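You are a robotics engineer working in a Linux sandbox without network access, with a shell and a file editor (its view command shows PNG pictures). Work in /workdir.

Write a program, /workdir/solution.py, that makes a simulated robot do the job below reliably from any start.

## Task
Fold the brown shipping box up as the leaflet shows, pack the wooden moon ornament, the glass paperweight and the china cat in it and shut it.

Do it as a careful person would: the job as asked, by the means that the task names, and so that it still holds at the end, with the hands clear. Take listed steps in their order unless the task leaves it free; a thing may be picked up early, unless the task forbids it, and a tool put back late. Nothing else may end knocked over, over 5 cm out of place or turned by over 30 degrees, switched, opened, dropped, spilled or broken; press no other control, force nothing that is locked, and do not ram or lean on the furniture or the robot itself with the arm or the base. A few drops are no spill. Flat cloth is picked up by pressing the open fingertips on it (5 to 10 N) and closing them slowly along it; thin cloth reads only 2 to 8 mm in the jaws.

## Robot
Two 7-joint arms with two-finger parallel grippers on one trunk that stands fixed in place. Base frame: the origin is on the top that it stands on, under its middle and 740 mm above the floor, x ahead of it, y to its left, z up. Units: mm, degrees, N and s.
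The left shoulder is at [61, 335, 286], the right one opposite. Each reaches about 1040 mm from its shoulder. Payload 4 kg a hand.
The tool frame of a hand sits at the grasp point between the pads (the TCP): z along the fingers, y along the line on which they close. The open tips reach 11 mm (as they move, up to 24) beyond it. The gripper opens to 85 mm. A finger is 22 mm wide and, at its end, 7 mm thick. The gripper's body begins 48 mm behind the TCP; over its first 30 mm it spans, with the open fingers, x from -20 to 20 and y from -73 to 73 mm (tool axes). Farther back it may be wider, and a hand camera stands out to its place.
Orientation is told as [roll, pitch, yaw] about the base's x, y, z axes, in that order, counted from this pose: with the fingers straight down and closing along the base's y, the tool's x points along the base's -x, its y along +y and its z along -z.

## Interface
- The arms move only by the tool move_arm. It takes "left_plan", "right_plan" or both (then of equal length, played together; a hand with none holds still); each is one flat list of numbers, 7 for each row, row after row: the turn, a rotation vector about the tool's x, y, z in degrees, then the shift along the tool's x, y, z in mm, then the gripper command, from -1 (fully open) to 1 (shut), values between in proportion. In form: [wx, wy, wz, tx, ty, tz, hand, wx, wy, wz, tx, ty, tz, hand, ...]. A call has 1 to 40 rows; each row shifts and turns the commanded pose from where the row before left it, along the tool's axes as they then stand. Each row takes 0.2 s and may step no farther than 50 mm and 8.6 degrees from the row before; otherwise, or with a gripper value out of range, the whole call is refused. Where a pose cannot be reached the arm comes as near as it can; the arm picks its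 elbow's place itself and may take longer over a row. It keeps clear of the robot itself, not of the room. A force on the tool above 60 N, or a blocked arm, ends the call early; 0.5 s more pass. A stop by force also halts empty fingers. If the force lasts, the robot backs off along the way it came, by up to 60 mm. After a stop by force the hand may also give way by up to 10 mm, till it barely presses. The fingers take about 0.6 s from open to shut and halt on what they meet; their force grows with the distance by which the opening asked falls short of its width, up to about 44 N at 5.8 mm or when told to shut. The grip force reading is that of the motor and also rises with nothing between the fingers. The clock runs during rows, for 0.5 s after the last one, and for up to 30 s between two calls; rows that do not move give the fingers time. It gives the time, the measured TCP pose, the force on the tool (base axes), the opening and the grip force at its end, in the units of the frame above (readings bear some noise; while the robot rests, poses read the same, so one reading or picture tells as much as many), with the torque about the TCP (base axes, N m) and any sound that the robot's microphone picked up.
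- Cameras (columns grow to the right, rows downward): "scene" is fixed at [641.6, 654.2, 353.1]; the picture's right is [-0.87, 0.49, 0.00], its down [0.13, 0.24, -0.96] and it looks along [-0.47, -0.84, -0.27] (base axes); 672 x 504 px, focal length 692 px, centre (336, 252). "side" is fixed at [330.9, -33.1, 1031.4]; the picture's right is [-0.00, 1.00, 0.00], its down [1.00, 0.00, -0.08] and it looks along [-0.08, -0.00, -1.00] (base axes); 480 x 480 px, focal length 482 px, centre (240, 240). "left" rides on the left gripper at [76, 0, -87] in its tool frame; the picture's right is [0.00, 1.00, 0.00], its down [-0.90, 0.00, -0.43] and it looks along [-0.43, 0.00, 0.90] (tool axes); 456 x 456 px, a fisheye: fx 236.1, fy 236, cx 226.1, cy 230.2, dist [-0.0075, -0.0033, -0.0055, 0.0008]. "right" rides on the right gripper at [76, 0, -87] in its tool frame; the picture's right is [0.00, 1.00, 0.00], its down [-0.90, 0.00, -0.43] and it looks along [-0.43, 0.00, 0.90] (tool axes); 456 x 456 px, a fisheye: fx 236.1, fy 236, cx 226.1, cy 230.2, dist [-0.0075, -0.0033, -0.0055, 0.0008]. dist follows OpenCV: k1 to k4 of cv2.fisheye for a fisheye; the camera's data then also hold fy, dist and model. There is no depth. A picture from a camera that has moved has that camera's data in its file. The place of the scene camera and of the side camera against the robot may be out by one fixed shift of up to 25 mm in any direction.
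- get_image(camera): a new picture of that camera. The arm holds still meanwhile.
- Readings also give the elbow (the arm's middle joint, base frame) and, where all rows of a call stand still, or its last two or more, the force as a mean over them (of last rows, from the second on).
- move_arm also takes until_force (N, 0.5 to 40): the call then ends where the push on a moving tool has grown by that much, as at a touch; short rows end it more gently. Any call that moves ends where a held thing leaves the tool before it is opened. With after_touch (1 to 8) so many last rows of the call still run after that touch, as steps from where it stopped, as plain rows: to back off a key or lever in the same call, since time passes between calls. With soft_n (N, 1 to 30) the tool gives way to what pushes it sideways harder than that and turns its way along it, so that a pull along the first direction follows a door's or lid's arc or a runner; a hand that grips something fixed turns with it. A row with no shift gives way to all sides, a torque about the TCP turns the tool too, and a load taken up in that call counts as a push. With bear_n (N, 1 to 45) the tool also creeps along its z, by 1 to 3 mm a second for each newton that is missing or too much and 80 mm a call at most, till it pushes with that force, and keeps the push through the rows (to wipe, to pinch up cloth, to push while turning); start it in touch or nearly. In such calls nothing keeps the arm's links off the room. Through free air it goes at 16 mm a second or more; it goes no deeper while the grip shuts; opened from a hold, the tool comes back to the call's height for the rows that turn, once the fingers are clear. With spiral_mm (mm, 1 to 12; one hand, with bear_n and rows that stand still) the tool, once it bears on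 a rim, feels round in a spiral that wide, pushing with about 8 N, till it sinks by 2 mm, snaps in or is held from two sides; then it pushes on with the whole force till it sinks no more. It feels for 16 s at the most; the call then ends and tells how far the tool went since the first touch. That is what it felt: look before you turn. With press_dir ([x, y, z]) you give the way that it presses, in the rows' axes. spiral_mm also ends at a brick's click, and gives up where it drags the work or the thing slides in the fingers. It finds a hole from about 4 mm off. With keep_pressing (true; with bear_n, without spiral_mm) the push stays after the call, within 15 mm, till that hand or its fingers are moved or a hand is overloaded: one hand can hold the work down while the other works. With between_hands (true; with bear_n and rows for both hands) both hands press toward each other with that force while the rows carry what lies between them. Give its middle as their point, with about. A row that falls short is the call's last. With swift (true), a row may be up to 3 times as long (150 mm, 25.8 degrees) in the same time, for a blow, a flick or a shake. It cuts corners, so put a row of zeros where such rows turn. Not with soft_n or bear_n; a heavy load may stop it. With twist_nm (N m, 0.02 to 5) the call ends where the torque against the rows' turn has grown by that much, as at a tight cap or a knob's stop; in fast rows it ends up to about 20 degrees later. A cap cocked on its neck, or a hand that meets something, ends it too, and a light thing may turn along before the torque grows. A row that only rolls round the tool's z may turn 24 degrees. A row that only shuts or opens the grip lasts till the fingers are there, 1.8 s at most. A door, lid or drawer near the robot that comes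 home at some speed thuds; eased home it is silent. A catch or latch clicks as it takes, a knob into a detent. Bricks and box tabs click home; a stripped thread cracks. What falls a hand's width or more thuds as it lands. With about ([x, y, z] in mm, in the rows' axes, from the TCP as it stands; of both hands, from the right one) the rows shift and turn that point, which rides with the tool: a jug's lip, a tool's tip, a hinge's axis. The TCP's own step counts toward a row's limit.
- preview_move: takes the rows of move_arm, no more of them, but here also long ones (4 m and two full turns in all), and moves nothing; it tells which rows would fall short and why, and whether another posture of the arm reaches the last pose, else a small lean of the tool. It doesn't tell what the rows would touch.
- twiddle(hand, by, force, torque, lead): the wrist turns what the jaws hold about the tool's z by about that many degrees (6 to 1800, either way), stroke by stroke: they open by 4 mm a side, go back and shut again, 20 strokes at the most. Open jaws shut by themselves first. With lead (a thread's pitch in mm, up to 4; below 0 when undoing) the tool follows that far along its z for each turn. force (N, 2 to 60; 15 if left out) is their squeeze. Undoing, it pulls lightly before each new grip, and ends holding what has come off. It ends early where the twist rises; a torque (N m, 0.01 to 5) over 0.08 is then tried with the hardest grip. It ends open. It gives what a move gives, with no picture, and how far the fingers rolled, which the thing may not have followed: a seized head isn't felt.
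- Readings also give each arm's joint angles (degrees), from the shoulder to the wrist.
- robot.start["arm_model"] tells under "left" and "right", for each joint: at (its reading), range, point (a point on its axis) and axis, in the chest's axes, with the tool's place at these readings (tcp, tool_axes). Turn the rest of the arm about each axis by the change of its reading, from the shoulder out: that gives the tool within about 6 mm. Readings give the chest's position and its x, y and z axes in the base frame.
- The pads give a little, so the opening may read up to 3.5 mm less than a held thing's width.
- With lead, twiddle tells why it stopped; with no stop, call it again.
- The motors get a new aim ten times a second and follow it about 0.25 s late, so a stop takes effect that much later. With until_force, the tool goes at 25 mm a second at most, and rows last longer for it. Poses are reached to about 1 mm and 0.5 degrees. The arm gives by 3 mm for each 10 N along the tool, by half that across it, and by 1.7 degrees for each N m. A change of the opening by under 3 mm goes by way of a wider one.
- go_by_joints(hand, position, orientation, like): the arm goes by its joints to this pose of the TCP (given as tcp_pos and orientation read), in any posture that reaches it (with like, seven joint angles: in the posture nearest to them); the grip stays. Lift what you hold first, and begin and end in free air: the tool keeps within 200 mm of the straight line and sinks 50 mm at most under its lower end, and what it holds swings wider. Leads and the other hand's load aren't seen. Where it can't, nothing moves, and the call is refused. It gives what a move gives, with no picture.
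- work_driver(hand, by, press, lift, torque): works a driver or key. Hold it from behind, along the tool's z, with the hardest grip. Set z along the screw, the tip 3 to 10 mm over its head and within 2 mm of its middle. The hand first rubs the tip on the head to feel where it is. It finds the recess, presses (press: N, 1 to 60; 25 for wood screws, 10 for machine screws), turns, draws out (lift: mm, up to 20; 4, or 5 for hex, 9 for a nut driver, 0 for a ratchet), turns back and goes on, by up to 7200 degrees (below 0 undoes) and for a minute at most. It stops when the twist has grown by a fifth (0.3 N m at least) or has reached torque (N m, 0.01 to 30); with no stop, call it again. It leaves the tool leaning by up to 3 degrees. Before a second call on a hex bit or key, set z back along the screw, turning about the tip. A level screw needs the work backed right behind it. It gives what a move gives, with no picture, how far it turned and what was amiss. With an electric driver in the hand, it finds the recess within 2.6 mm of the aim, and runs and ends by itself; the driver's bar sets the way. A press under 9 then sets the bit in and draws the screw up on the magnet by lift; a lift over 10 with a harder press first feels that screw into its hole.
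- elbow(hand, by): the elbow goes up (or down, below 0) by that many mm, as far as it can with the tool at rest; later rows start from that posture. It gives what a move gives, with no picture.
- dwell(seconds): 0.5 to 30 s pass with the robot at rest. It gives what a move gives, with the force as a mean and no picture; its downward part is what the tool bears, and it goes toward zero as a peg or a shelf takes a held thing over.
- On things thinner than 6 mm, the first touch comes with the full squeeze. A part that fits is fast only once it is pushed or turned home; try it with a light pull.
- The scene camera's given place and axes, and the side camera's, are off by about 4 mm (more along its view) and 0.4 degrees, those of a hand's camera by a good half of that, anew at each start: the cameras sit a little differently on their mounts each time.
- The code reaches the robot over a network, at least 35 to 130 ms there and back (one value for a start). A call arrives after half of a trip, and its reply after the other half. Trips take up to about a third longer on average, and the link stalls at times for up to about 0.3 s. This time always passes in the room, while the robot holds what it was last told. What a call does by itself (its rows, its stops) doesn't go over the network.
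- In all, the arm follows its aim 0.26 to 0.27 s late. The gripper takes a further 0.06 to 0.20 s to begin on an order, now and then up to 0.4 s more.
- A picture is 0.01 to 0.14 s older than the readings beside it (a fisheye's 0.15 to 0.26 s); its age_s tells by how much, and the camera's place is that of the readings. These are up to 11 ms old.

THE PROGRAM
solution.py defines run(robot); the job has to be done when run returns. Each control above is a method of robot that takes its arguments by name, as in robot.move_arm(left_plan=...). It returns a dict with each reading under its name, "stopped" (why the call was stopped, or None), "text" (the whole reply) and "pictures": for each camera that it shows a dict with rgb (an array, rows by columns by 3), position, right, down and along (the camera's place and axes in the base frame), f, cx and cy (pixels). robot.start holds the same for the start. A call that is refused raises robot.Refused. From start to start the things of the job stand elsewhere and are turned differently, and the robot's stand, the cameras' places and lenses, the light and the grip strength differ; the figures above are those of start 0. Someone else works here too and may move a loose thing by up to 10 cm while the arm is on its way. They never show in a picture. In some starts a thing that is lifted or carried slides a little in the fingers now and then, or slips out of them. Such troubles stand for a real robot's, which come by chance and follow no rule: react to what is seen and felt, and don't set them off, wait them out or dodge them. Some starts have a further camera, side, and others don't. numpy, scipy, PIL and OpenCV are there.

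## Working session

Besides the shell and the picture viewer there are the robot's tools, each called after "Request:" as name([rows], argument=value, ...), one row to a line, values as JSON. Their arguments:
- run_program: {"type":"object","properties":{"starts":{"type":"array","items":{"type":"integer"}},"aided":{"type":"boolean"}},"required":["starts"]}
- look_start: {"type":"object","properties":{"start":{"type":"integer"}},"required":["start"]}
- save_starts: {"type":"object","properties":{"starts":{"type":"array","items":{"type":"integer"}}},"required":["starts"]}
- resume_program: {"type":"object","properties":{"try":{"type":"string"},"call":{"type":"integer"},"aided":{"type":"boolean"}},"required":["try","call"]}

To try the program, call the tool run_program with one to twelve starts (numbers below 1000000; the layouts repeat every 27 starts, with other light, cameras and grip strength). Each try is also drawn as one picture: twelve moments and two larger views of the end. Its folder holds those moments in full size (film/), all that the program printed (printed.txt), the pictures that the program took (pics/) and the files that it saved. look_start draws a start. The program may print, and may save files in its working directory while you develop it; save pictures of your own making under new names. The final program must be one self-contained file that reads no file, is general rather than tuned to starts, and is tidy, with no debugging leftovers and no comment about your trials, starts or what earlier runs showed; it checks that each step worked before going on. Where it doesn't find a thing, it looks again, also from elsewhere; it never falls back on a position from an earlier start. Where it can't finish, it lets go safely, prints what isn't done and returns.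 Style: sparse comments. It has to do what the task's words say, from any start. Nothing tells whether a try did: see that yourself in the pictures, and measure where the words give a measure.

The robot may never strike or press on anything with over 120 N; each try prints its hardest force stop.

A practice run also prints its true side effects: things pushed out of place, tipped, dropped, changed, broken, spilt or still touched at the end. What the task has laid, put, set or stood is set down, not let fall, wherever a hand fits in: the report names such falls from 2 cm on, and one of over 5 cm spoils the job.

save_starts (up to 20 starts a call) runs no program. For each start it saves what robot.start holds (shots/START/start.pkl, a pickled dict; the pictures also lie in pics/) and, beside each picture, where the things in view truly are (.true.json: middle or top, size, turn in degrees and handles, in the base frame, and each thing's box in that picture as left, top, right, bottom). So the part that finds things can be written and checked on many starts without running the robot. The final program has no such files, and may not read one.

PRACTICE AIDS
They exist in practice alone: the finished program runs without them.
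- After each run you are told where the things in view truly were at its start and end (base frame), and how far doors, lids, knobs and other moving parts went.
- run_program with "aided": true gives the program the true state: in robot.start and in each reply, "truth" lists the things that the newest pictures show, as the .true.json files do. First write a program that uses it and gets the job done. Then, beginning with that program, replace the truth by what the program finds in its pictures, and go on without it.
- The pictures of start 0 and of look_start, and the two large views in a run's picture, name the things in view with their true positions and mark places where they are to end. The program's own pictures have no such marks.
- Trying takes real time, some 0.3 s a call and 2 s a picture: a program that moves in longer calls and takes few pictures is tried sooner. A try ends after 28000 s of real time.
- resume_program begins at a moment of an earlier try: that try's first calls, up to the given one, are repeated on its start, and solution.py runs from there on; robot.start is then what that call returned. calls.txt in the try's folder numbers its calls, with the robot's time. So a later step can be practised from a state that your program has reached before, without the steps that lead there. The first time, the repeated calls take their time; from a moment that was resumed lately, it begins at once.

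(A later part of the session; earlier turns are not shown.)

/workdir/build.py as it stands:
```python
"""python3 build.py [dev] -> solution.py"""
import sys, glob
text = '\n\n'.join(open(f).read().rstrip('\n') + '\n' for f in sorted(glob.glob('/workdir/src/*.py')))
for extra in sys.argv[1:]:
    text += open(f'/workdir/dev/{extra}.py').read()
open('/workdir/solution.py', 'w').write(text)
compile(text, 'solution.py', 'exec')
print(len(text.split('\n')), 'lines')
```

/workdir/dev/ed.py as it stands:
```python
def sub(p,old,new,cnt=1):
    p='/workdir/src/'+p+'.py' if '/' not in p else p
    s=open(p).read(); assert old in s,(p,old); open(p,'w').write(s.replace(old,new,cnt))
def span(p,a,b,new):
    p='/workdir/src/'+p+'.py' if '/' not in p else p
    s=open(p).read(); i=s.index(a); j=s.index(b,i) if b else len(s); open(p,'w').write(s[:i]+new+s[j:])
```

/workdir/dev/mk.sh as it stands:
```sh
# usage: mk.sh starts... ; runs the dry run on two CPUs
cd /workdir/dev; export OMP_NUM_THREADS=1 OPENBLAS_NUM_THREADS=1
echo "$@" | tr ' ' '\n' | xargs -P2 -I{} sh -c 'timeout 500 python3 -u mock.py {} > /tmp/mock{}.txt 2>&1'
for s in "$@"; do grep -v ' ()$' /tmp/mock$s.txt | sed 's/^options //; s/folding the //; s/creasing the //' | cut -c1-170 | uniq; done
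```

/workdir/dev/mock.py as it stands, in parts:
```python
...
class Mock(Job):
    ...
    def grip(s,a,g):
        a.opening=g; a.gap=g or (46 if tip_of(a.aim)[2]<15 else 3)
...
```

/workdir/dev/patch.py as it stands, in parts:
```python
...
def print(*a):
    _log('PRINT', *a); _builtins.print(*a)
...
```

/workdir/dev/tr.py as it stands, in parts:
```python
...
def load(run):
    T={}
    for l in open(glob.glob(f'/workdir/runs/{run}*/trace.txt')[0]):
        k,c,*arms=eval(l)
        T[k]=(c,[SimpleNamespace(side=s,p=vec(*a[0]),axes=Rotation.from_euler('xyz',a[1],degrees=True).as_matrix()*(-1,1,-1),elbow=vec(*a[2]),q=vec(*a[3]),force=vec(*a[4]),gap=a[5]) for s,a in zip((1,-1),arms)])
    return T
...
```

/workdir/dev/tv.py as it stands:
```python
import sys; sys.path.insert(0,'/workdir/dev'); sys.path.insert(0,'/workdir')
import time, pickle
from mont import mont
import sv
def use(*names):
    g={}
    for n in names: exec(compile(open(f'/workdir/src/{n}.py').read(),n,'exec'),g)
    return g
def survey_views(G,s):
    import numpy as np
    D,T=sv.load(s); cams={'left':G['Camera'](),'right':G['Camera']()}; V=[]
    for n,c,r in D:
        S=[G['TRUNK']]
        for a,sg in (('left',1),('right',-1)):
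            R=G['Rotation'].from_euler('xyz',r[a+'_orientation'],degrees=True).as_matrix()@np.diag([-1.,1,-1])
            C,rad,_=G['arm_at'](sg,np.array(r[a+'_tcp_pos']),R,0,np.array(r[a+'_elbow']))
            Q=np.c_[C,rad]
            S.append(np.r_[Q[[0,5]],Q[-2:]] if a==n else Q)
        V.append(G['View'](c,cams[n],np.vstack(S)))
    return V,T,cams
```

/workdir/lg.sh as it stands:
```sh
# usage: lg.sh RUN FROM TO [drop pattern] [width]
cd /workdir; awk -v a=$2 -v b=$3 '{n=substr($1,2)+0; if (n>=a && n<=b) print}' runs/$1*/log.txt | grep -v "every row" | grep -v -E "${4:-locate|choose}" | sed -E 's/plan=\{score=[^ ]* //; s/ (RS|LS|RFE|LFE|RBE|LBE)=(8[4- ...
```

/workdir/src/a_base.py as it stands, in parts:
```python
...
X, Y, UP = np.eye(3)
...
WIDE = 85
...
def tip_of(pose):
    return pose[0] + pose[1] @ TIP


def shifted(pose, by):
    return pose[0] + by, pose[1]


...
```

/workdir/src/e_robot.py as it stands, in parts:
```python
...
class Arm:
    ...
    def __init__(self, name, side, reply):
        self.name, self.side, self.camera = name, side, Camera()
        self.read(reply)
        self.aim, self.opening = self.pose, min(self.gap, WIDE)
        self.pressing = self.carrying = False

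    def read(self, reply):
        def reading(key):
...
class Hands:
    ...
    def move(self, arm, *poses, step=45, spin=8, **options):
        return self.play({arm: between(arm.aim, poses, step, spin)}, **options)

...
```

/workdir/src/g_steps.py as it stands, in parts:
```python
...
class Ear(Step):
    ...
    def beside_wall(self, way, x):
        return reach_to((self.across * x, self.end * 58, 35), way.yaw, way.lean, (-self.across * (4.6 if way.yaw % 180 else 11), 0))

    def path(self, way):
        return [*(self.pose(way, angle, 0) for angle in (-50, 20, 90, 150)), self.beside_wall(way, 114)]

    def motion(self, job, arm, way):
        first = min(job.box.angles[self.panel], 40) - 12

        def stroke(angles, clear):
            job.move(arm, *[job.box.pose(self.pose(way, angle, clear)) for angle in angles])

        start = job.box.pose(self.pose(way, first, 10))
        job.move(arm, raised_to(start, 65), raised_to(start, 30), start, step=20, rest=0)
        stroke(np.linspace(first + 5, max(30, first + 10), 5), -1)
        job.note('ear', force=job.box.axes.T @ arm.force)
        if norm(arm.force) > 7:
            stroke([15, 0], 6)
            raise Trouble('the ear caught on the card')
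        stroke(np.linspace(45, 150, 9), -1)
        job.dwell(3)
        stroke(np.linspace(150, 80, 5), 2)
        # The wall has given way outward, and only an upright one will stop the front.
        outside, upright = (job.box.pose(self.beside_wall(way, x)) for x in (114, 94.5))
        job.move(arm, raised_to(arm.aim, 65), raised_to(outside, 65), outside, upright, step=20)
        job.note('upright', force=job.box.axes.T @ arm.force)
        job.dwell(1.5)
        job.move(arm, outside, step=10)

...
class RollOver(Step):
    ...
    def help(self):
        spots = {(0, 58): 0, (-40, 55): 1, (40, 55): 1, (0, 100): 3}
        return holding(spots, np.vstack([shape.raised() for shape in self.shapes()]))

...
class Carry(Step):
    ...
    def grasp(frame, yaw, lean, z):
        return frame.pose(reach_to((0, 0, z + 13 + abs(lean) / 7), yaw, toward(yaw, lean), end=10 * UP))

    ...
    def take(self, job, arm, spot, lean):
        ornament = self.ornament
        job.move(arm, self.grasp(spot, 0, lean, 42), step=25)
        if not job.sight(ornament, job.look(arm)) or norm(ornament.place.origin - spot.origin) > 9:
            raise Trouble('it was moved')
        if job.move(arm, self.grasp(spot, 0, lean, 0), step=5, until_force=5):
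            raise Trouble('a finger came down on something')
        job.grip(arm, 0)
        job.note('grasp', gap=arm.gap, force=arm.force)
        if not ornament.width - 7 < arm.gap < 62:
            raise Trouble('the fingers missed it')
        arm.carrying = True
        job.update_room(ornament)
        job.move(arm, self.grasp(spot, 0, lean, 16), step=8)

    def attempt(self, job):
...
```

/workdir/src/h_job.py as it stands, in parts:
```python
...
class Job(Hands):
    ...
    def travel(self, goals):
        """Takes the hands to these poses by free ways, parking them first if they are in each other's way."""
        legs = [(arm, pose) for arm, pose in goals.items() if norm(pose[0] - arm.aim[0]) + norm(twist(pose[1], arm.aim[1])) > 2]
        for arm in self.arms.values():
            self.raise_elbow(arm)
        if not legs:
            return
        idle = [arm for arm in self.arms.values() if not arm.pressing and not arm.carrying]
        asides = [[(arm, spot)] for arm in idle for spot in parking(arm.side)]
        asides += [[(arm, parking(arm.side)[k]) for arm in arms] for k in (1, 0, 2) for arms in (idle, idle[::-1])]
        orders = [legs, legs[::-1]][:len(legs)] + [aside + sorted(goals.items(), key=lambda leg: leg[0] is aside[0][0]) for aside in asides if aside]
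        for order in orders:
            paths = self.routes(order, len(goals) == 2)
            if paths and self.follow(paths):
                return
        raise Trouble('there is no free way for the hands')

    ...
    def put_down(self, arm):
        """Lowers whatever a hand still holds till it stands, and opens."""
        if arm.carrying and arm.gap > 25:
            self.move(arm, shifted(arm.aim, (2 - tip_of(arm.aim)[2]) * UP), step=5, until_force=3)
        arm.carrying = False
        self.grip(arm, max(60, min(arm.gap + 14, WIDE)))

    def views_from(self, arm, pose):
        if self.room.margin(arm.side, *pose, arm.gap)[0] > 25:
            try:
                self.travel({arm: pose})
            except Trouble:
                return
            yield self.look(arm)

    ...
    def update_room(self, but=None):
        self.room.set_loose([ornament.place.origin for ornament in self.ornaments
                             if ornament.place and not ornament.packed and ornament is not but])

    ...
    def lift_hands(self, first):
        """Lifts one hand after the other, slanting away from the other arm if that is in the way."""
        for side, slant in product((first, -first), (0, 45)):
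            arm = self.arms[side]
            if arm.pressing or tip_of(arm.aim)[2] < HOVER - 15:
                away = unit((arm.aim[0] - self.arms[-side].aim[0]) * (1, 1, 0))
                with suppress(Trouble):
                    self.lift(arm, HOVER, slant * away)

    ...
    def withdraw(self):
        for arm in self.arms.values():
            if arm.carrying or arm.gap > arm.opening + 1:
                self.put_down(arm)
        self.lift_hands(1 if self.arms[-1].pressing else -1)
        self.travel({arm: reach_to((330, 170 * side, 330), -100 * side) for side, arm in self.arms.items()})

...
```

```bash
cd /workdir && ls runs/075_start77 | grep -v pkl; cat runs/075_start77/printed.txt | cut -c1-200; grep -h "limit at 60" runs/0[67]*/log.txt | grep STOP | wc -l; grep  "limit at 60" runs/0[67]*/log.txt | grep PRINT | cut -c1-120; sh lg.sh 075_start58 300 325 "choose" 200; sh lg.sh 075_start61 315 345 "choose" 200;  sh lg.sh 075_start65 150 200 "choose" 200
```

```text
calls.txt
film
film.png
log.txt
pics
printed.txt
solution.py
trace.txt
While setting the glass paperweight aside: stopped in row 11 (left hand): the held thing left the tool; the commanded pose is now the measured one.
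While locking the front: stopped in row 2 (left hand): the force on the tool passed its limit at 60 N (the readings are from after the stop); the commanded pose is now the measured one.
Looking again, as the box was moved.
The box is folded, packed and shut.
7
runs/068_start62/log.txt:#304 515s PRINT While raising the front: stopped in row 4 (left hand): the force on the tool pa
runs/068_start70/log.txt:#34 66s PRINT While folding the right side up: stopped in row 3 (left hand): the force on the t
runs/070_start74/log.txt:#37 89s PRINT While folding the left side up: stopped in row 7 (left hand): the force on the to
runs/073_start73/log.txt:#123 182s PRINT While folding the left side up: stopped in row 3 (left hand): the force on the 
runs/073_start73/log.txt:#232 354s PRINT While folding the right side up: stopped in row 3 (left hand): the force on the
runs/075_start64/log.txt:#769 1322s PRINT While packing the wooden moon ornament: stopped in row 7 (right hand): the for
runs/075_start77/log.txt:#500 867s PRINT While locking the front: stopped in row 2 (left hand): the force on the tool pa
#313 522s preview_move right(row 12: the arm would meet the other arm; short by 14.0 mm and 2.0 degrees; no clear posture reaches the last pose from here; it does with the tool turned by [15.0, 0.0, 0
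#313 522s PRINT Looking again, as there is no free way for the hands.
#322 532s locate box=[240 90 449.1 RS=95 LS=72 RBE=-36] share=0.98 TRUE [241 91 89.0 LS=73 RBE=-36]
#322 532s options step=right back ear in least=0 now=2.6 best=() 
#322 532s plan step=right back ear in margin=9.8 side=-1 work={yaw=270 lean=(10,-10)} help={spot=(0,220) yaw=0 lean=(0,20)}} 
#331 537s locate box=[21 -127 3.1 RS=81 LFE=100 LBE=-25] share=0.93 TRUE [21 -128 3.0 RS=72 LFE=98 LBE=-25 FW=1]
#332 537s slide place=(260,200,122) stop=(80,0,70) margin=18.8 side=1 work={spot=(98,-35) turn=180 lean=0} help={spot=1}} 
#334 541s PRINT Looking again, as a finger came down on the wall.
#156 233s locate box=[181 -100 -10.0 LFE=-33 LBE=-32] share=0.98 TRUE [181 -97 -10.0 LFE=-32 LBE=-32]
#160 238s locate box=[181 -99 -10.1 LFE=-34 LBE=-33] share=0.99 TRUE [181 -97 -10.0 LFE=-32 LBE=-32]
#161 238s slide place=(90,-180,0) stop=(180,-140,-10) margin=20.0 side=1 work={spot=(-98,0) turn=180 lean=0} help={spot=0}} 
#169 250s locate box=[182 -140 -10.2 LFE=-34 LBE=-33] share=0.99 TRUE [181 -139 -10.0 LFE=-32 LBE=-32]
#173 254s locate box=[182 -141 -10.1 LFE=-34 LBE=-32] share=0.98 TRUE [181 -139 -10.0 LFE=-32 LBE=-32]
#174 254s slide place=(90,-180,0) stop=(120,-200,-10) margin=11.9 side=1 work={spot=(-98,0) turn=180 lean=-15} help={spot=0}} 
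#182 266s locate box=[121 -199 -10.0 LFE=-34 LBE=-33] share=1.00 TRUE [121 -197 -10.0 LFE=-32 LBE=-32]
#182 266s plan step=right side up margin=11.2 side=-1 work={along=35 yaw=0 tilt=12} help={spot=(-60,45) yaw=270 lean=(0,20)}} 
#182 266s PRINT Looking again, as there is no room for it.
#191 276s locate box=[120 -199 -10.2 LFE=-34 LBE=-32] share=1.00 TRUE [121 -197 -10.0 LFE=-32 LBE=-32]
#191 276s options step=right side up least=4.5 now=44.5 best=(((90,-180,0),3)) 
```

```bash
cd /workdir && grep -E "DONE|FAILED|upright|plan step|ear force" runs/075_start58/log.txt | sed -E 's/plan=\{score=[^ ]* //; s/(folding|creasing) the //' | sed -n 1,26p | cut -c1-210; echo;  grep -E "DONE|FAILED|upright|plan step" runs/075_start61/log.txt | sed -E 's/plan=\{score=[^ ]* //; s/(folding|creasing) the //' | sed -n 1,20p | cut -c1-210; grep -h "upright" runs/07[345]*/log.txt | grep -oE "(RS|LS)=[0-9]+" | cut -c4- | sort -n | uniq -c | tr '\n' ' '
```

```text
#46 89s plan step=left side up margin=20.0 side=-1 work={along=0 yaw=0 tilt=0} help={spot=(60,-0) yaw=0 lean=(14,14)}} 
#73 133s DONE left side up [209 113 350.0 LS=93 LFE=-26 LBE=-25] TRUE [209 115 -10.0 LS=88 LFE=-22 LBE=-22]
#87 167s plan step=right side up margin=19.8 side=1 work={along=0 yaw=0 tilt=-12} help={spot=(-60,45) yaw=90 lean=(0,0)}} 
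#113 212s DONE right side up [242 89 449.5 RS=93 LS=90 RFE=-35 LFE=-23 RBE=-34 LBE=-21] TRUE [240 90 90.0 RS=92 LS=88 RFE=-36 LFE=-22 RBE=-36 LBE=-22]
#113 212s plan step=right front ear in margin=20.0 side=1 work={yaw=0 lean=(-0,-14)} help={spot=(0,30) yaw=90 lean=(0,0)}} 
#125 230s ear force=(0,0,-0) 
#129 241s upright force=(6,-1,2) TRUE [240 90 89.0 RS=92 LS=88 RFE=89 LFE=-22 RBE=-36 LBE=-22]
#136 250s DONE right front ear in [242 89 449.4 RS=94 LS=90 RFE=90 LFE=-24 RBE=-35 LBE=-21] TRUE [240 90 89.0 RS=92 LS=88 RFE=89 LFE=-22 RBE=-36 LBE=-22]
#136 250s plan step=left front ear in margin=20.0 side=-1 work={yaw=180 lean=(-0,-14)} help={spot=(0,30) yaw=0 lean=(14,-14)}} 
#157 282s ear force=(-0,-0,0) 
#161 294s upright force=(-4,1,2) TRUE [240 90 90.0 RS=92 LS=92 RFE=89 LFE=86 RBE=-36 LBE=-22]
#168 302s DONE left front ear in [242 90 449.6 RS=90 LS=90 RFE=90 LFE=89 RBE=-34 LBE=-22] TRUE [240 91 90.0 RS=92 LS=89 RFE=89 LFE=86 RBE=-36 LBE=-22]
#168 302s plan step=left back ear in margin=18.5 side=-1 work={yaw=270 lean=(-10,-10)} help={spot=(0,-30) yaw=0 lean=(14,-14)}} 
#181 323s ear force=(-1,1,0) 
#185 335s upright force=(-14,1,26) TRUE [241 90 89.0 RS=92 LS=92 RFE=89 LFE=86 RBE=-36 LBE=88]
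#192 343s DONE left back ear in [242 90 449.1 RS=95 LS=75 RFE=93 LFE=88 RBE=-36 LBE=88] TRUE [241 91 89.0 RS=92 LS=73 RFE=89 LFE=86 RBE=-36 LBE=88]
#192 343s plan step=right back ear in margin=11.2 side=-1 work={yaw=270 lean=(0,0)} help={spot=(0,220) yaw=0 lean=(0,20)}} 
#322 532s plan step=right back ear in margin=9.8 side=-1 work={yaw=270 lean=(10,-10)} help={spot=(0,220) yaw=0 lean=(0,20)}} 
#343 564s ear force=(0,0,-0) 
#347 575s upright force=(4,-1,11) TRUE [239 90 89.0 RS=92 LS=73 RFE=89 LFE=86 RBE=91 LBE=88]
#354 584s DONE right back ear in [240 94 450.1 RS=83 LS=67 RFE=92 LFE=91 RBE=80 LBE=89] TRUE [239 91 89.0 RS=75 LS=73 RFE=89 LFE=86 RBE=91 LBE=88]
#379 639s plan step=raising the front margin=10.3 side=-1 work={hand=-1 yaw=-90 lean=0} help={spot=(0,25) yaw=180 lean=(20,0)}} 
#421 712s DONE raising the front [162 82 530.1 RS=89 LS=73 RFE=93 LFE=91 RBE=80 LBE=87 FW=43 WT=14 IW=1] TRUE [162 83 170.0 RS=90 LS=73 RFE=89 LFE=86 RBE=91 LBE=88 FW=47 WT=1 IW=1]
#421 712s plan step=rolling the front over margin=20.0 side=1 work={x=0 yaw=-90 tilt=-24} help={spot=(0,100) yaw=90 lean=(-14,14)}} 
#459 773s DONE rolling the front over [164 83 530.0 RS=92 LS=90 RFE=93 LFE=91 RBE=80 LBE=86 FW=52 WT=53 IW=28] TRUE [162 83 170.0 RS=90 LS=89 RFE=89 LFE=86 RBE=91 LBE=88 FW=50 WT=55 IW=28]
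#459 773s plan step=locking the front margin=20.0 side=1 work={x=0 yaw=180 tilt=-24} help={spot=(0,58) yaw=180 lean=(-14,14)}} 

#48 94s plan step=left side up margin=19.3 side=1 work={along=0 yaw=0 tilt=12} help={spot=(60,-0) yaw=0 lean=(14,-14)}} 
#78 146s DONE left side up [67 -167 189.2 LS=92 LFE=-28 LBE=-26] TRUE [67 -169 -171.0 LS=89 LFE=-25 LBE=-25]
#182 299s plan step=right side up margin=20.0 side=1 work={along=0 yaw=0 tilt=0} help={spot=(-26,0) yaw=180 lean=(-20,0)}} 
#211 341s DONE right side up [17 -129 3.1 RS=91 LS=87 RFE=-29 LFE=-24 RBE=-28 LBE=-24] TRUE [17 -130 3.0 RS=90 LS=89 RFE=-27 LFE=-25 RBE=-27 LBE=-25]
#211 341s plan step=right front ear in margin=20.0 side=1 work={yaw=0 lean=(14,0)} help={spot=(0,30) yaw=270 lean=(-20,0)}} 
#229 377s upright force=(5,-1,-0) TRUE [17 -130 3.0 RS=92 LS=89 RFE=88 LFE=-25 RBE=-27 LBE=-25]
#236 385s DONE right front ear in [16 -130 2.6 RS=92 LS=88 RFE=90 LFE=-27 RBE=-27 LBE=-27] TRUE [16 -130 3.0 RS=90 LS=89 RFE=88 LFE=-25 RBE=-27 LBE=-25]
#236 385s plan step=left front ear in margin=20.0 side=-1 work={yaw=180 lean=(-26,0)} help={spot=(0,30) yaw=0 lean=(14,-14)}} 
#253 417s upright force=(-6,-2,-0) TRUE [17 -129 2.0 RS=90 LS=92 RFE=87 LFE=98 RBE=-27 LBE=-25]
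#260 425s DONE left front ear in [17 -129 2.2 RS=90 LS=93 RFE=90 LFE=100 RBE=-27 LBE=-25] TRUE [17 -129 2.0 RS=90 LS=89 RFE=87 LFE=98 RBE=-27 LBE=-25]
#260 425s plan step=right back ear in margin=12.1 side=-1 work={yaw=0 lean=(26,0)} help={spot=(0,220) yaw=90 lean=(-20,0)}} 
#295 488s upright force=(6,-2,40) TRUE [21 -128 3.0 RS=92 LS=89 RFE=87 LFE=98 RBE=91 LBE=-25 FW=1]
#302 496s DONE right back ear in [21 -128 3.1 RS=91 LS=93 RFE=90 LFE=100 RBE=90 LBE=-24] TRUE [21 -128 3.0 RS=72 LS=89 RFE=87 LFE=98 RBE=91 LBE=-25 FW=1]
#380 611s plan step=left back ear in margin=20.0 side=-1 work={yaw=0 lean=(-14,0)} help={spot=(0,-150) yaw=270 lean=(0,0)}} 
#402 642s upright force=(-3,2,1) TRUE [259 214 122.0 RS=90 LS=92 RFE=87 LFE=98 RBE=91 LBE=85]
#409 650s DONE left back ear in [259 215 121.5 RS=90 LS=90 RFE=87 LFE=101 RBE=93 LBE=90] TRUE [259 214 122.0 RS=90 LS=90 RFE=87 LFE=98 RBE=91 LBE=85]
#409 650s plan step=raising the front margin=20.0 side=1 work={hand=-1 yaw=-90 lean=0} help={spot=(0,50) yaw=0 lean=(-20,0)}} 
#438 693s DONE raising the front [260 217 121.2 RS=89 LS=92 RFE=86 LFE=101 RBE=93 LBE=90 FW=50 WT=1 IW=1] TRUE [259 216 121.0 RS=89 LS=90 RFE=87 LFE=98 RBE=91 LBE=85 FW=48 WT=1 IW=1]
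#438 693s plan step=rolling the front over margin=20.0 side=1 work={x=0 yaw=-90 tilt=-12} help={spot=(0,100) yaw=0 lean=(0,20)}} 
#463 736s DONE rolling the front over [257 214 119.4 RS=90 LS=92 RFE=86 LFE=100 RBE=92 LBE=90 FW=46 WT=53 IW=23] TRUE [259 214 120.0 RS=90 LS=90 RFE=88 LFE=98 RBE=91 LBE=85 FW=50 WT=49 IW=27]
      1 72       1 73       1 76       1 87      13 88      15 89      17 90       8 91      63 92 
```

```bash
cd /workdir/dev && cat > e.py <<'E'
from ed import *
sub('g_steps','self.beside_wall(way, 114)]','self.beside_wall(way, 123)]')
sub('g_steps','for x in (114, 94.5))','for x in (123, 94.5))')
sub('g_steps','''        spots = {(0, 58): 0, (-40, 55): 1, (40, 55): 1, (0, 100): 3}
''','''        # Held behind the back's crease, the floor may tip up.
        spots = {(0, 58): 0, (-40, 55): 1, (40, 55): 1, (0, 100): 18}
''')
sub('h_job','''        """Lifts one hand after the other, slanting away from the other arm if that is in the way."""
''','''        """Lets go and lifts one hand after the other, slanting away from the other arm if that is in the way."""
        for arm in self.arms.values():
            if arm.carrying or not arm.pressing and arm.gap > arm.opening + 4:
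                self.put_down(arm)
''')
sub('h_job','''        for arm in self.arms.values():
            if arm.carrying or arm.gap > arm.opening + 1:
                self.put_down(arm)
        self.lift_hands(1 if''','''        self.lift_hands(1 if''')
E
python3 e.py; grep -n "put_down" ../src/*.py; sed -n '/def put_down/,/^$/p' ../src/h_job.py; grep -h "STOP" ../runs/07*/log.txt | cut -d' ' -f3-18 | sed -E 's/row [0-9]+//' | sort | uniq -c
```

```text
../src/g_steps.py:574:            job.put_down(arm)
../src/h_job.py:125:    def put_down(self, arm):
../src/h_job.py:245:                self.put_down(arm)
    def put_down(self, arm):
        """Lowers whatever a hand still holds till it stands, and opens."""
        if arm.carrying and arm.gap > 25:
            self.move(arm, shifted(arm.aim, (2 - tip_of(arm.aim)[2]) * UP), step=5, until_force=3)
        arm.carrying = False
        self.grip(arm, max(60, min(arm.gap + 14, WIDE)))

      4 STOP stopped in  (left hand): the arm was blocked (upper arm on something outside);
      4 STOP stopped in  (left hand): the force on the tool passed its limit at
      2 STOP stopped in  (left hand): the held thing left the tool; the commanded pose
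      1 STOP stopped in  (right hand): the force on the tool passed its limit at
      1 STOP stopped in  (right hand): the held thing left the tool; the commanded pose
```

```bash
cd /workdir && sh lg.sh 075_start77 60 100 "choose|options|locate" 170; cd dev; python3 - <<'E'
from tr import *
T=load('075_start77')
for k in range(70,82):
    if k in T: x=T[k][1][0]; print(k,T[k][0],x.p,x.gap,x.force)
E
```

```text
#70 128s sight name=glass paperweight share=0.93 place=[240 -143 8] TRUE [237.0, -141.0, 16.0] 67.0 0
#72 130s sight name=glass paperweight share=0.92 place=[240 -142 2] TRUE [237.0, -141.0, 16.0] 67.0 0
#74 135s grasp gap=47.8 force=(-0,0,0) 
#77 139s STOP stopped in row 11 (left hand): the held thing left the tool; the commanded pose is now the measured one
#77 139s PRINT While setting the glass paperweight aside: stopped in row 11 (left hand): the held thing left the tool; the commanded pose is now the measured one.
#81 142s sight name=glass paperweight share=0.88 place=[120 -96 0] TRUE [119.0, -94.0, 19.0] 122.0 0
#81 142s FAILED setting the glass paperweight aside [9 167 187.0] TRUE [10 166 -173.0]
#81 142s carry margin=20.0 side=1 work={yaw=135 lean=0} help={spot=1}} yaw=240 
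#85 148s sight name=glass paperweight share=0.92 place=[122 -92 8] TRUE [119.0, -94.0, 19.0] 122.0 0
#87 150s sight name=glass paperweight share=0.92 place=[122 -92 2] TRUE [119.0, -94.0, 19.0] 122.0 0
#89 155s grasp gap=47.5 force=(-1,1,4) 
71 move_arm [ 240. -142.   64.] 78.7 [-0.  0.  0.]
73 move_arm [ 240. -143.   23.] 78.7 [ 0. -0. -0.]
74 move_arm [ 240. -143.   24.] 47.8 [ 1.  0. -1.]
75 move_arm [ 240. -144.   38.] 47.8 [ 0. -0. -1.]
77 move_arm [140.  -6. 121.] 0.2 [ 0.  0. -1.]
78 move_arm [139.  -6. 122.] 60.1 [-0.  1. -1.]
79 move_arm [139.  -6. 133.] 60.1 [ 1. -1. -0.]
```

```bash
cd /workdir/dev && cat > e.py <<'E'
from ed import *
span('h_job','    def put_down(self, arm):','    def views_from','''    def put_down(self, arm):
        """Takes whatever a hand still carries back to where it stood, and opens."""
        if arm.carrying and arm.gap > 25:
            with suppress(Trouble):
                self.travel({arm: arm.source})
            self.move(arm, shifted(arm.aim, (2 - tip_of(arm.aim)[2]) * UP), step=5, until_force=3)
        arm.carrying = False
        self.grip(arm, min(arm.gap + 14, WIDE))

''')
sub('e_robot','''        self.pressing = self.carrying = False
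''','''        self.pressing = self.carrying = False
        self.source = None
''')
sub('g_steps','''        arm.carrying = True
        job.update_room(ornament)
        job.move(arm, self.grasp(spot, 0, lean, 16), step=8)
''','''        arm.carrying, arm.source = True, self.grasp(spot, 0, lean, 16)
        job.update_room(ornament)
        job.move(arm, arm.source, step=8)
''')
E
python3 e.py; sed -n '/def attempt(self, job):/,/return done/p' ../src/g_steps.py | tail -36 | head -5; sh mk.sh 62 77 > /tmp/o.txt; cat /tmp/o.txt | cut -c1-150
```

```text
        arm.carrying, arm.source = True, self.grasp(spot, 0, lean, 16)
        job.update_room(ornament)
        job.move(arm, arm.source, step=8)

    def attempt(self, job):
== 62 8
The box is folded, packed and shut.
right side up 0 40 (((20,-175,20),0)) > (40,100,150) m20 > (20,0,100) m14 > (20,-175,20) m18
left front ear in 0 40 (((200,-160,70),0)) > (200,-160,70) m20
rolling the front over 0 15 (((250,-195,55),0)) > (250,-195,55) m20
flap 0 40 (((380,-240,72),0)) > (380,-240,72) m19
tucking the wings in 0 40 (((260,-200,125),0)) > (260,-200,125) m20
margins [11, 20, 20, 20, 20, 20, 19, 18, 20, 20, 19, 20, 13, 13, 20, 20, 20, 20, 18, 19, 19, 20, 20]
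worst [-1, -1, 0, 2, 25, 20, 7, 18, 4, 7, 22, 22, 13, 7, 29, 21, 22, 0, -1, -1, 19, 20, 22] rows 3107 cpu 135
== 77 23
The box is folded, packed and shut.
right side up 0 40 (((20,140,187),0)) > (20,140,187) m20
right side up 0 40 (((20,-185,25),0)) > (20,100,160) m19 > (40,0,100) m18 > (20,-185,25) m16
left front ear in 0 21 (((20,-150,340),0)) > (20,-150,-20) m19
raising the front 0 40 (((240,-210,52),0)) > (200,-200,50) m20
right wing 0 40 (((415,-240,85),0)) > (415,-240,85) m11
lid 0 40 (((340,-220,80),0)) > (340,-220,80) m13
tucking the wings in 0 40 (((240,-220,130),0)) > (240,-220,130) m20
margins [19, 20, 20, 20, 20, 20, 20, 20, 20, 17, 20, 20, 20, 20, 20, 20, 20, 19, 20, 19, 18, 20, 20]
worst [-1, -1, 0, 8, 25, 23, 5, 20, 21, 17, 22, 9, 21, 21, 25, 22, 21, 0, -8, -1, 18, 21, 21] rows 3009 cpu 140
```

```bash
cd /workdir && python3 build.py patch
```

```text
2411 lines
```

Request:
run_program(starts=[68,69,72,76,78,79,80,64,81,82,83,84], aided=true)

```text
start 68: the program ran to its end; ended at 1034 s after 598 calls; force stops 0; side effects: none; picture: runs/076_start68/film.png
truly, at the start (base frame, mm): brown shipping box middle [300.0, -214.0, 2.0], turned -3.0 degrees; wooden moon ornament middle [219.0, 183.0, 14.0], turned 17.0 degrees; brown shipping box inside top [300.0, -212.0, 3.0], turned -3.0 degrees; glass paperweight middle [37.0, 155.0, 16.0], turned -104.0 degrees; china cat middle [266.0, 364.0, 14.0], turned 180.0 degrees; brown shipping box right side middle [422.0, -220.0, 2.0], turned to 0.0 degrees (shut 90.0, open 0.0); brown shipping box right back ear middle [427.0, -122.0, 2.0], turned to 0.0 degrees (shut 90.0, open 0.0); brown shipping box right front ear middle [416.0, -322.0, 2.0], turned to -0.0 degrees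 (shut 90.0, open 0.0); brown shipping box right lid wing middle [422.0, -24.0, 2.0], turned to 0.0 degrees (shut 90.0, open 0.0); brown shipping box back wall middle [305.0, -115.0, 2.0], turned to -0.0 degrees (shut 90.0, open 0.0); brown shipping box front wall middle [295.0, -313.0, 2.0], turned to -0.0 degrees (shut 90.0, open 0.0); brown shipping box wall top middle [294.0, -339.0, 2.0], turned to -0.0 degrees (shut 90.0, open 0.0); brown shipping box inner wall middle [293.0, -365.0, 2.0], turned to 0.0 degrees (shut 90.0, open 0.0); brown shipping box lid middle [310.0, -21.0, 2.0], turned to 0.0 degrees (shut 90.0, open 0.0); brown shipping box lid flap middle [315.0, 68.0, 2.0], turned to 0.0 degrees (shut 90.0, open 0.0); brown shipping box left side middle [179.0, -208.0, 2.0], turned to 0.0 degrees (shut 90.0, open 0.0)
truly, at the end (base frame, mm): brown shipping box middle [257.0, -24.0, 2.0], turned 179.0 degrees; wooden moon ornament middle [314.0, -9.0, 17.0], turned 0.0 degrees; brown shipping box inside top [257.0, -25.0, 3.0], turned 179.0 degrees; glass paperweight middle [203.0, -7.0, 19.0], turned -51.0 degrees; china cat middle [257.0, -54.0, 17.0], turned 77.0 degrees; brown shipping box left back ear middle [330.0, -97.0, 24.0], turned to 90.3 degrees (shut 90.0, open 0.0); brown shipping box wall top middle [258.0, 50.0, 47.0], turned to 80.4 degrees (shut 90.0, open 0.0); brown shipping box back wall middle [256.0, -100.0, 24.0], turned to 90.2 degrees (shut 90.0, open 0.0); brown shipping box lid middle [257.0, -29.0, 44.0], turned to 92.1 degrees (shut 90.0, open 0.0); brown shipping box left front ear middle [328.0, 49.0, 24.0], turned to 89.6 degrees (shut 90.0, open 0.0); brown shipping box front wall middle [258.0, 53.0, 24.0], turned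 to 89.4 degrees (shut 90.0, open 0.0); brown shipping box left lid wing middle [352.0, -27.0, 26.0], turned to 87.6 degrees (shut 90.0, open 0.0); brown shipping box inner wall middle [258.0, 46.0, 26.0], turned to 98.6 degrees (shut 90.0, open 0.0); brown shipping box left side middle [356.0, -25.0, 24.0], turned to 89.4 degrees (shut 90.0, open 0.0); brown shipping box lid flap middle [258.0, 39.0, 23.0], turned to 98.3 degrees (shut 90.0, open 0.0); brown shipping box right back ear middle [183.0, -96.0, 24.0], turned to 89.7 degrees (shut 90.0, open 0.0)
truly, parts that move: brown shipping box right side turns from 90 (shut) to 0 (open) degrees: 0 at the start, 0 to 153.9 on the way, 89.8 at the end; brown shipping box right back ear turns from 90 (shut) to 0 (open) degrees: 0 at the start, -56.4 to 151.9 on the way, 89.7 at the end; brown shipping box right front ear turns from 90 (shut) to 0 (open) degrees: -0 at the start, -56.5 to 167.8 on the way, 89.6 at the end; brown shipping box right lid wing turns from 90 (shut) to 0 (open) degrees: 0 at the start, 0 to 92.4 on the way, 87.6 at the end; brown shipping box back wall turns from 90 (shut) to 0 (open) degrees: -0 at the start, -0.3 to 90.6 on the way, 90.2 at the end; brown shipping box front wall turns from 90 (shut) to 0 (open) degrees: -0 at the start, -0.2 to 90.9 on the way, 89.4 at the end; brown shipping box wall top turns from 90 (shut) to 0 (open) degrees: -0 at the start, -0.2 to 93.9 on the way, 80.4 at the end; brown shipping box inner wall turns from 90 (shut) to 0 (open) degrees: 0 at the start, 0 to 110 on the way, 98.6 at the end
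The box is folded, packed and shut.

start 69: the program ran to its end; ended at 1354 s after 768 calls; force stops 0; side effects: none; picture: runs/076_start69/film.png
truly, at the start (base frame, mm): brown shipping box middle [164.0, 118.0, 2.0], turned 173.0 degrees; wooden moon ornament middle [-3.0, -199.0, 14.0], turned -25.0 degrees; brown shipping box inside top [164.0, 116.0, 3.0], turned 173.0 degrees; glass paperweight middle [205.0, -239.0, 16.0], turned 160.0 degrees; china cat middle [154.0, -369.0, 14.0], turned 79.0 degrees; leaflet middle [474.0, -660.0, 133.0], turned -90.0 degrees; leaflet middle [497.0, 61.0, 133.0], turned -98.0 degrees; brown shipping box left back ear middle [273.0, 5.0, 2.0], turned to 0.0 degrees (shut 90.0, open 0.0); tall tower middle [275.0, -595.0, 39.0], turned -90.0 degrees; brown shipping box left lid wing middle [251.0, -90.0, 2.0], turned to 0.0 degrees (shut 90.0, open 0.0); brown shipping box left side middle [285.0, 103.0, 2.0], turned to 0.0 degrees (shut 90.0, open 0.0); wide tower middle [195.0, -520.0, 47.0], turned -90.0 degrees; brown shipping box back wall middle [152.0, 19.0, 2.0], turned to -0.0 degrees (shut 90.0, open 0.0); brown shipping box lid middle [141.0, -74.0, 2.0], turned to 0.0 degrees (shut 90.0, open 0.0); short tower middle [195.0, -595.0, 28.0], turned -90.0 degrees; brown shipping box lid flap middle [130.0, -163.0, 2.0], turned to 0.0 degrees (shut 90.0, open 0.0)
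truly, at the end (base frame, mm): brown shipping box middle [272.0, 200.0, 2.0], turned 92.0 degrees; wooden moon ornament middle [291.0, 146.0, 17.0], turned -177.0 degrees; brown shipping box inside top [270.0, 200.0, 3.0], turned 92.0 degrees; china cat middle [241.0, 202.0, 17.0], turned 70.0 degrees; brown shipping box wall top middle [345.0, 203.0, 46.0], turned to 93.0 degrees (shut 90.0, open 0.0); brown shipping box lid middle [267.0, 200.0, 43.0], turned to 92.8 degrees (shut 90.0, open 0.0); brown shipping box inner wall middle [341.0, 203.0, 24.0], turned to 86.1 degrees (shut 90.0, open 0.0); brown shipping box front wall middle [348.0, 203.0, 24.0], turned to 89.4 degrees (shut 90.0, open 0.0); brown shipping box left front ear middle [348.0, 133.0, 24.0], turned to 89.6 degrees (shut 90.0, open 0.0); brown shipping box lid flap middle [334.0, 203.0, 22.0], turned to 100.0 degrees (shut 90.0, open 0.0); leaflet middle [497.0, 61.0, 133.0], turned -98.0 degrees; brown shipping box left lid wing middle [273.0, 105.0, 26.0], turned to 87.6 degrees (shut 90.0, open 0.0); brown shipping box left side middle [276.0, 101.0, 24.0], turned to 89.7 degrees (shut 90.0, open 0.0); brown shipping box right front ear middle [342.0, 274.0, 24.0], turned to 89.6 degrees (shut 90.0, open 0.0); brown shipping box right lid wing middle [264.0, 295.0, 26.0], turned to 87.7 degrees (shut 90.0, open 0.0); brown shipping box back wall middle [195.0, 197.0, 24.0], turned to 90.1 degrees (shut 90.0, open 0.0)
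truly, parts that move: brown shipping box left back ear turns from 90 (shut) to 0 (open) degrees: 0 at the start, -61.3 to 152.5 on the way, 89.4 at the end; brown shipping box left lid wing turns from 90 (shut) to 0 (open) degrees: 0 at the start, 0 to 93.5 on the way, 87.6 at the end; brown shipping box left side turns from 90 (shut) to 0 (open) degrees: 0 at the start, 0 to 155.3 on the way, 89.7 at the end; brown shipping box back wall turns from 90 (shut) to 0 (open) degrees: -0 at the start, -0.3 to 90.6 on the way, 90.1 at the end; brown shipping box lid turns from 90 (shut) to 0 (open) degrees: 0 at the start, -0.7 to 92.8 on the way, 92.8 at the end; brown shipping box lid flap turns from 90 (shut) to 0 (open) degrees: 0 at the start, 0 to 169.2 on the way, 100 at the end; brown shipping box left front ear turns from 90 (shut) to 0 (open) degrees: -0 at the start, -61.3 to 148.9 on the way, 89.6 at the end; brown shipping box front wall turns from 90 (shut) to 0 (open) degrees: -0 at the start, -0.3 to 90.6 on the way, 89.4 at the end
While setting the wooden moon ornament aside: it was moved.
The box is folded, packed and shut.

start 72: the program ran to its end; ended at 1285 s after 748 calls; force stops 0; side effects: none; picture: runs/076_start72/film.png
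truly, at the start (base frame, mm): brown shipping box middle [62.0, -164.0, 2.0], turned 167.0 degrees; wooden moon ornament middle [134.0, -651.0, 14.0], turned 138.0 degrees; brown shipping box inside top [62.0, -166.0, 3.0], turned 167.0 degrees; glass paperweight middle [126.0, -532.0, 16.0], turned 1.0 degrees; china cat middle [44.0, -567.0, 14.0], turned -66.0 degrees; leaflet middle [467.0, -196.0, 133.0], turned -97.0 degrees; model tree middle [115.0, -820.0, 22.0], turned -90.0 degrees; wide tower middle [195.0, -820.0, 47.0], turned -90.0 degrees; small dome middle [35.0, -895.0, 26.0], turned -90.0 degrees; large dome middle [115.0, -895.0, 30.0], turned -90.0 degrees; short tower middle [195.0, -895.0, 28.0], turned -90.0 degrees; small dome middle [35.0, -970.0, 26.0], turned -90.0 degrees; large dome middle [115.0, -970.0, 30.0], turned -90.0 degrees; tall tower middle [275.0, -895.0, 39.0], turned -90.0 degrees; brown shipping box left front ear middle [203.0, -91.0, 2.0], turned to -0.0 degrees (shut 90.0, open 0.0); brown shipping box left side middle [181.0, -191.0, 2.0], turned to 0.0 degrees (shut 90.0, open 0.0)
truly, at the end (base frame, mm): brown shipping box middle [213.0, 93.0, 2.0], turned -172.0 degrees; wooden moon ornament middle [267.0, 118.0, 17.0], turned 7.0 degrees; brown shipping box inside top [213.0, 91.0, 3.0], turned -172.0 degrees; glass paperweight middle [158.0, 104.0, 19.0], turned -61.0 degrees; china cat middle [221.0, 55.0, 17.0], turned 89.0 degrees; leaflet middle [467.0, -196.0, 133.0], turned -97.0 degrees; brown shipping box wall top middle [203.0, 166.0, 47.0], turned to 87.4 degrees (shut 90.0, open 0.0); brown shipping box left lid wing middle [308.0, 103.0, 27.0], turned to 87.6 degrees (shut 90.0, open 0.0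); brown shipping box left front ear middle [273.0, 175.0, 24.0], turned to 89.6 degrees (shut 90.0, open 0.0); brown shipping box left side middle [311.0, 106.0, 24.0], turned to 89.5 degrees (shut 90.0, open 0.0); brown shipping box lid middle [214.0, 88.0, 44.0], turned to 91.4 degrees (shut 90.0, open 0.0); brown shipping box inner wall middle [204.0, 162.0, 25.0], turned to 91.6 degrees (shut 90.0, open 0.0); brown shipping box front wall middle [203.0, 169.0, 24.0], turned to 89.3 degrees (shut 90.0, open 0.0); brown shipping box lid flap middle [205.0, 156.0, 24.0], turned to 98.4 degrees (shut 90.0, open 0.0); brown shipping box left back ear middle [296.0, 30.0, 24.0], turned to 90.0 degrees (shut 90.0, open 0.0); brown shipping box back wall middle [223.0, 17.0, 24.0], turned to 90.5 degrees (shut 90.0, open 0.0)
truly, parts that move: brown shipping box left front ear turns from 90 (shut) to 0 (open) degrees: -0 at the start, -56.2 to 154.9 on the way, 89.6 at the end; brown shipping box left side turns from 90 (shut) to 0 (open) degrees: 0 at the start, 0 to 153.8 on the way, 89.5 at the end; brown shipping box left lid wing turns from 90 (shut) to 0 (open) degrees: 0 at the start, 0 to 106.6 on the way, 87.6 at the end; brown shipping box left back ear turns from 90 (shut) to 0 (open) degrees: 0 at the start, -56.1 to 157.7 on the way, 90 at the end; brown shipping box lid flap turns from 90 (shut) to 0 (open) degrees: 0 at the start, 0 to 172 on the way, 98.4 at the end; brown shipping box lid turns from 90 (shut) to 0 (open) degrees: -0 at the start, -0.8 to 91.4 on the way, 91.4 at the end; brown shipping box back wall turns from 90 (shut) to 0 (open) degrees: -0 at the start, -1.5 to 90.6 on the way, 90.5 at the end; brown shipping box front wall turns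 from 90 (shut) to 0 (open) degrees: -0 at the start, -3.8 to 90.7 on the way, 89.3 at the end
Looking again, as the box was moved.
The box is folded, packed and shut.

start 76: the program ran to its end; ended at 1146 s after 659 calls; force stops 0; side effects: none; picture: runs/076_start76/film.png
truly, at the start (base frame, mm): brown shipping box middle [187.0, 166.0, 2.0], turned -171.0 degrees; wooden moon ornament middle [91.0, -232.0, 14.0], turned 59.0 degrees; brown shipping box inside top [187.0, 164.0, 3.0], turned -171.0 degrees; glass paperweight middle [254.0, -210.0, 16.0], turned 31.0 degrees; china cat middle [324.0, -307.0, 14.0], turned -137.0 degrees; leaflet middle [502.0, 45.0, 133.0], turned -86.0 degrees; brown shipping box left back ear middle [322.0, 88.0, 2.0], turned to 0.0 degrees (shut 90.0, open 0.0); brown shipping box left lid wing middle [328.0, -10.0, 2.0], turned to 0.0 degrees (shut 90.0, open 0.0); brown shipping box left side middle [307.0, 185.0, 2.0], turned to 0.0 degrees (shut 90.0, open 0.0); brown shipping box lid flap middle [232.0, -114.0, 2.0], turned to 0.0 degrees (shut 90.0, open 0.0); brown shipping box left front ear middle [291.0, 285.0, 2.0], turned to -0.0 degrees (shut 90.0, open 0.0); brown shipping box back wall middle [203.0, 68.0, 2.0], turned to -0.0 degrees (shut 90.0, open 0.0); brown shipping box lid middle [217.0, -25.0, 2.0], turned to 0.0 degrees (shut 90.0, open 0.0); wide tower middle [195.0, -520.0, 47.0], turned -90.0 degrees
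truly, at the end (base frame, mm): brown shipping box middle [262.0, 334.0, 2.0], turned -140.0 degrees; wooden moon ornament middle [290.0, 385.0, 17.0], turned 39.0 degrees; brown shipping box inside top [263.0, 333.0, 3.0], turned -140.0 degrees; glass paperweight middle [208.0, 312.0, 19.0], turned 21.0 degrees; china cat middle [275.0, 309.0, 17.0], turned -155.0 degrees; leaflet middle [502.0, 45.0, 133.0], turned -86.0 degrees; brown shipping box right back ear middle [252.0, 232.0, 24.0], turned to 93.4 degrees (shut 90.0, open 0.0); brown shipping box back wall middle [311.0, 276.0, 24.0], turned to 90.6 degrees (shut 90.0, open 0.0); brown shipping box lid middle [265.0, 331.0, 43.0], turned to 91.9 degrees (shut 90.0, open 0.0); brown shipping box left back ear middle [365.0, 327.0, 24.0], turned to 91.4 degrees (shut 90.0, open 0.0); brown shipping box right lid wing middle [191.0, 270.0, 26.0], turned to 87.6 degrees (shut 90.0, open 0.0); brown shipping box right side middle [186.0, 270.0, 24.0], turned to 89.8 degrees (shut 90.0, open 0.0); brown shipping box wall top middle [214.0, 390.0, 46.0], turned to 93.2 degrees (shut 90.0, open 0.0); brown shipping box left lid wing middle [336.0, 394.0, 26.0], turned to 87.6 degrees (shut 90.0, open 0.0); brown shipping box left side middle [337.0, 398.0, 24.0], turned to 89.7 degrees (shut 90.0, open 0.0); brown shipping box lid flap middle [221.0, 383.0, 22.0], turned to 97.0 degrees (shut 90.0, open 0.0)
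truly, parts that move: brown shipping box left back ear turns from 90 (shut) to 0 (open) degrees: 0 at the start, -37.9 to 159.3 on the way, 91.4 at the end; brown shipping box left lid wing turns from 90 (shut) to 0 (open) degrees: 0 at the start, 0 to 108.3 on the way, 87.6 at the end; brown shipping box left side turns from 90 (shut) to 0 (open) degrees: 0 at the start, 0 to 149 on the way, 89.7 at the end; brown shipping box lid flap turns from 90 (shut) to 0 (open) degrees: 0 at the start, 0 to 171.7 on the way, 97 at the end; brown shipping box left front ear turns from 90 (shut) to 0 (open) degrees: -0 at the start, -37.9 to 146.5 on the way, 89.6 at the end; brown shipping box back wall turns from 90 (shut) to 0 (open) degrees: -0 at the start, -1.2 to 90.7 on the way, 90.6 at the end; brown shipping box lid turns from 90 (shut) to 0 (open) degrees: 0 at the start, -0.8 to 91.9 on the way, 91.9 at the end; brown shipping box front wall turns from 90 (shut) to 0 (open) degrees: -0 at the start, -0.7 to 90.8 on the way, 89.4 at the end
Looking again, as a finger came down on the wall.
The box is folded, packed and shut.

start 78: the program ran to its end; ended at 1273 s after 795 calls; force stops 0; side effects: none; picture: runs/076_start78/film.png
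truly, at the start (base frame, mm): brown shipping box middle [100.0, -160.0, 2.0], turned -176.0 degrees; wooden moon ornament middle [130.0, -553.0, 14.0], turned 105.0 degrees; brown shipping box inside top [100.0, -161.0, 3.0], turned -176.0 degrees; glass paperweight middle [8.0, -581.0, 16.0], turned 54.0 degrees; china cat middle [292.0, -527.0, 14.0], turned -135.0 degrees; leaflet middle [410.0, -208.0, 133.0], turned -90.0 degrees; wide tower middle [195.0, -820.0, 47.0], turned -90.0 degrees; brown shipping box left lid wing middle [226.0, -347.0, 2.0], turned to 0.0 degrees (shut 90.0, open 0.0); brown shipping box lid flap middle [121.0, -442.0, 2.0], turned to 0.0 degrees (shut 90.0, open 0.0)
truly, at the end (base frame, mm): brown shipping box middle [327.0, 192.0, 2.0], turned 170.0 degrees; wooden moon ornament middle [385.0, 199.0, 17.0], turned 170.0 degrees; brown shipping box inside top [327.0, 190.0, 3.0], turned 170.0 degrees; glass paperweight middle [278.0, 218.0, 19.0], turned 121.0 degrees; china cat middle [318.0, 159.0, 17.0], turned -18.0 degrees; leaflet middle [410.0, -208.0, 133.0], turned -90.0 degrees; brown shipping box lid middle [327.0, 187.0, 44.0], turned to 91.7 degrees (shut 90.0, open 0.0); brown shipping box wall top middle [341.0, 264.0, 47.0], turned to 84.9 degrees (shut 90.0, open 0.0); brown shipping box back wall middle [314.0, 117.0, 24.0], turned to 90.5 degrees (shut 90.0, open 0.0); brown shipping box left lid wing middle [421.0, 172.0, 27.0], turned to 87.6 degrees (shut 90.0, open 0.0); brown shipping box left back ear middle [387.0, 106.0, 24.0], turned to 90.0 degrees (shut 90.0, open 0.0); brown shipping box inner wall middle [340.0, 260.0, 25.0], turned to 94.1 degrees (shut 90.0, open 0.0); brown shipping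 box lid flap middle [339.0, 254.0, 23.0], turned to 98.5 degrees (shut 90.0, open 0.0); brown shipping box left side middle [425.0, 174.0, 24.0], turned to 89.7 degrees (shut 90.0, open 0.0); brown shipping box right back ear middle [242.0, 133.0, 24.0], turned to 91.0 degrees (shut 90.0, open 0.0); brown shipping box right lid wing middle [233.0, 207.0, 27.0], turned to 87.6 degrees (shut 90.0, open 0.0)
truly, parts that move: brown shipping box left lid wing turns from 90 (shut) to 0 (open) degrees: 0 at the start, 0 to 108.6 on the way, 87.6 at the end; brown shipping box lid flap turns from 90 (shut) to 0 (open) degrees: 0 at the start, 0 to 172 on the way, 98.5 at the end; brown shipping box left back ear turns from 90 (shut) to 0 (open) degrees: 0 at the start, -49.5 to 154.8 on the way, 90 at the end; brown shipping box left side turns from 90 (shut) to 0 (open) degrees: 0 at the start, 0 to 151.9 on the way, 89.7 at the end; brown shipping box lid turns from 90 (shut) to 0 (open) degrees: 0 at the start, -1 to 91.7 on the way, 91.7 at the end; brown shipping box left front ear turns from 90 (shut) to 0 (open) degrees: -0 at the start, -49.6 to 151.2 on the way, 89.6 at the end; brown shipping box back wall turns from 90 (shut) to 0 (open) degrees: -0 at the start, -0.3 to 90.6 on the way, 90.5 at the end; brown shipping box front wall turns from 90 (shut) to 0 (open) degrees: -0 at the start, -0 to 90.6 on the way, 89.4 at the end
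The box is folded, packed and shut.

start 79: the program ran to its end; ended at 1262 s after 760 calls; force stops 2, the hardest at 60 N; side effects: none; picture: runs/076_start79/film.png
truly, at the start (base frame, mm): brown shipping box middle [128.0, 129.0, 2.0], turned 0.0 degrees; wooden moon ornament middle [246.0, 615.0, 14.0], turned 34.0 degrees; brown shipping box inside top [128.0, 131.0, 3.0], turned 0.0 degrees; glass paperweight middle [239.0, 493.0, 16.0], turned -73.0 degrees; china cat middle [148.0, 581.0, 14.0], turned -85.0 degrees; model tree middle [135.0, 770.0, 22.0], turned 90.0 degrees; wide tower middle [55.0, 770.0, 47.0], turned 90.0 degrees; brown shipping box right front ear middle [250.0, 28.0, 2.0], turned to -0.0 degrees (shut 90.0, open 0.0); brown shipping box right side middle [250.0, 130.0, 2.0], turned to 0.0 degrees (shut 90.0, open 0.0); large dome middle [135.0, 845.0, 30.0], turned 90.0 degrees; small dome middle [215.0, 845.0, 26.0], turned 90.0 degrees; short tower middle [55.0, 845.0, 28.0], turned 90.0 degrees; brown shipping box right back ear middle [249.0, 228.0, 2.0], turned to 0.0 degrees (shut 90.0, open 0.0); brown shipping box front wall middle [129.0, 30.0, 2.0], turned to -0.0 degrees (shut 90.0, open 0.0); brown shipping box wall top middle [129.0, 4.0, 2.0], turned to -0.0 degrees (shut 90.0, open 0.0); tall tower middle [-25.0, 845.0, 39.0], turned 90.0 degrees
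truly, at the end (base frame, mm): brown shipping box middle [239.0, 105.0, 2.0], turned 1.0 degrees; wooden moon ornament middle [183.0, 86.0, 17.0], turned 0.0 degrees; brown shipping box inside top [239.0, 107.0, 3.0], turned 1.0 degrees; glass paperweight middle [295.0, 87.0, 19.0], turned -42.0 degrees; china cat middle [236.0, 137.0, 17.0], turned 165.0 degrees; brown shipping box lid middle [239.0, 110.0, 44.0], turned to 92.5 degrees (shut 90.0, open 0.0); brown shipping box right back ear middle [312.0, 179.0, 24.0], turned to 89.6 degrees (shut 90.0, open 0.0); brown shipping box right lid wing middle [334.0, 109.0, 26.0], turned to 87.6 degrees (shut 90.0, open 0.0); brown shipping box right side middle [338.0, 106.0, 24.0], turned to 89.4 degrees (shut 90.0, open 0.0); brown shipping box back wall middle [238.0, 182.0, 24.0], turned to 89.8 degrees (shut 90.0, open 0.0); brown shipping box wall top middle [240.0, 31.0, 47.0], turned to 86.7 degrees (shut 90.0, open 0.0); brown shipping box right front ear middle [310.0, 33.0, 24.0], turned to 89.6 degrees (shut 90.0, open 0.0); brown shipping box lid flap middle [240.0, 42.0, 23.0], turned to 98.2 degrees (shut 90.0, open 0.0); brown shipping box inner wall middle [240.0, 35.0, 25.0], turned to 92.4 degrees (shut 90.0, open 0.0); brown shipping box left back ear middle [164.0, 177.0, 24.0], turned to 89.6 degrees (shut 90.0, open 0.0); brown shipping box front wall middle [240.0, 28.0, 24.0], turned to 89.4 degrees (shut 90.0, open 0.0)
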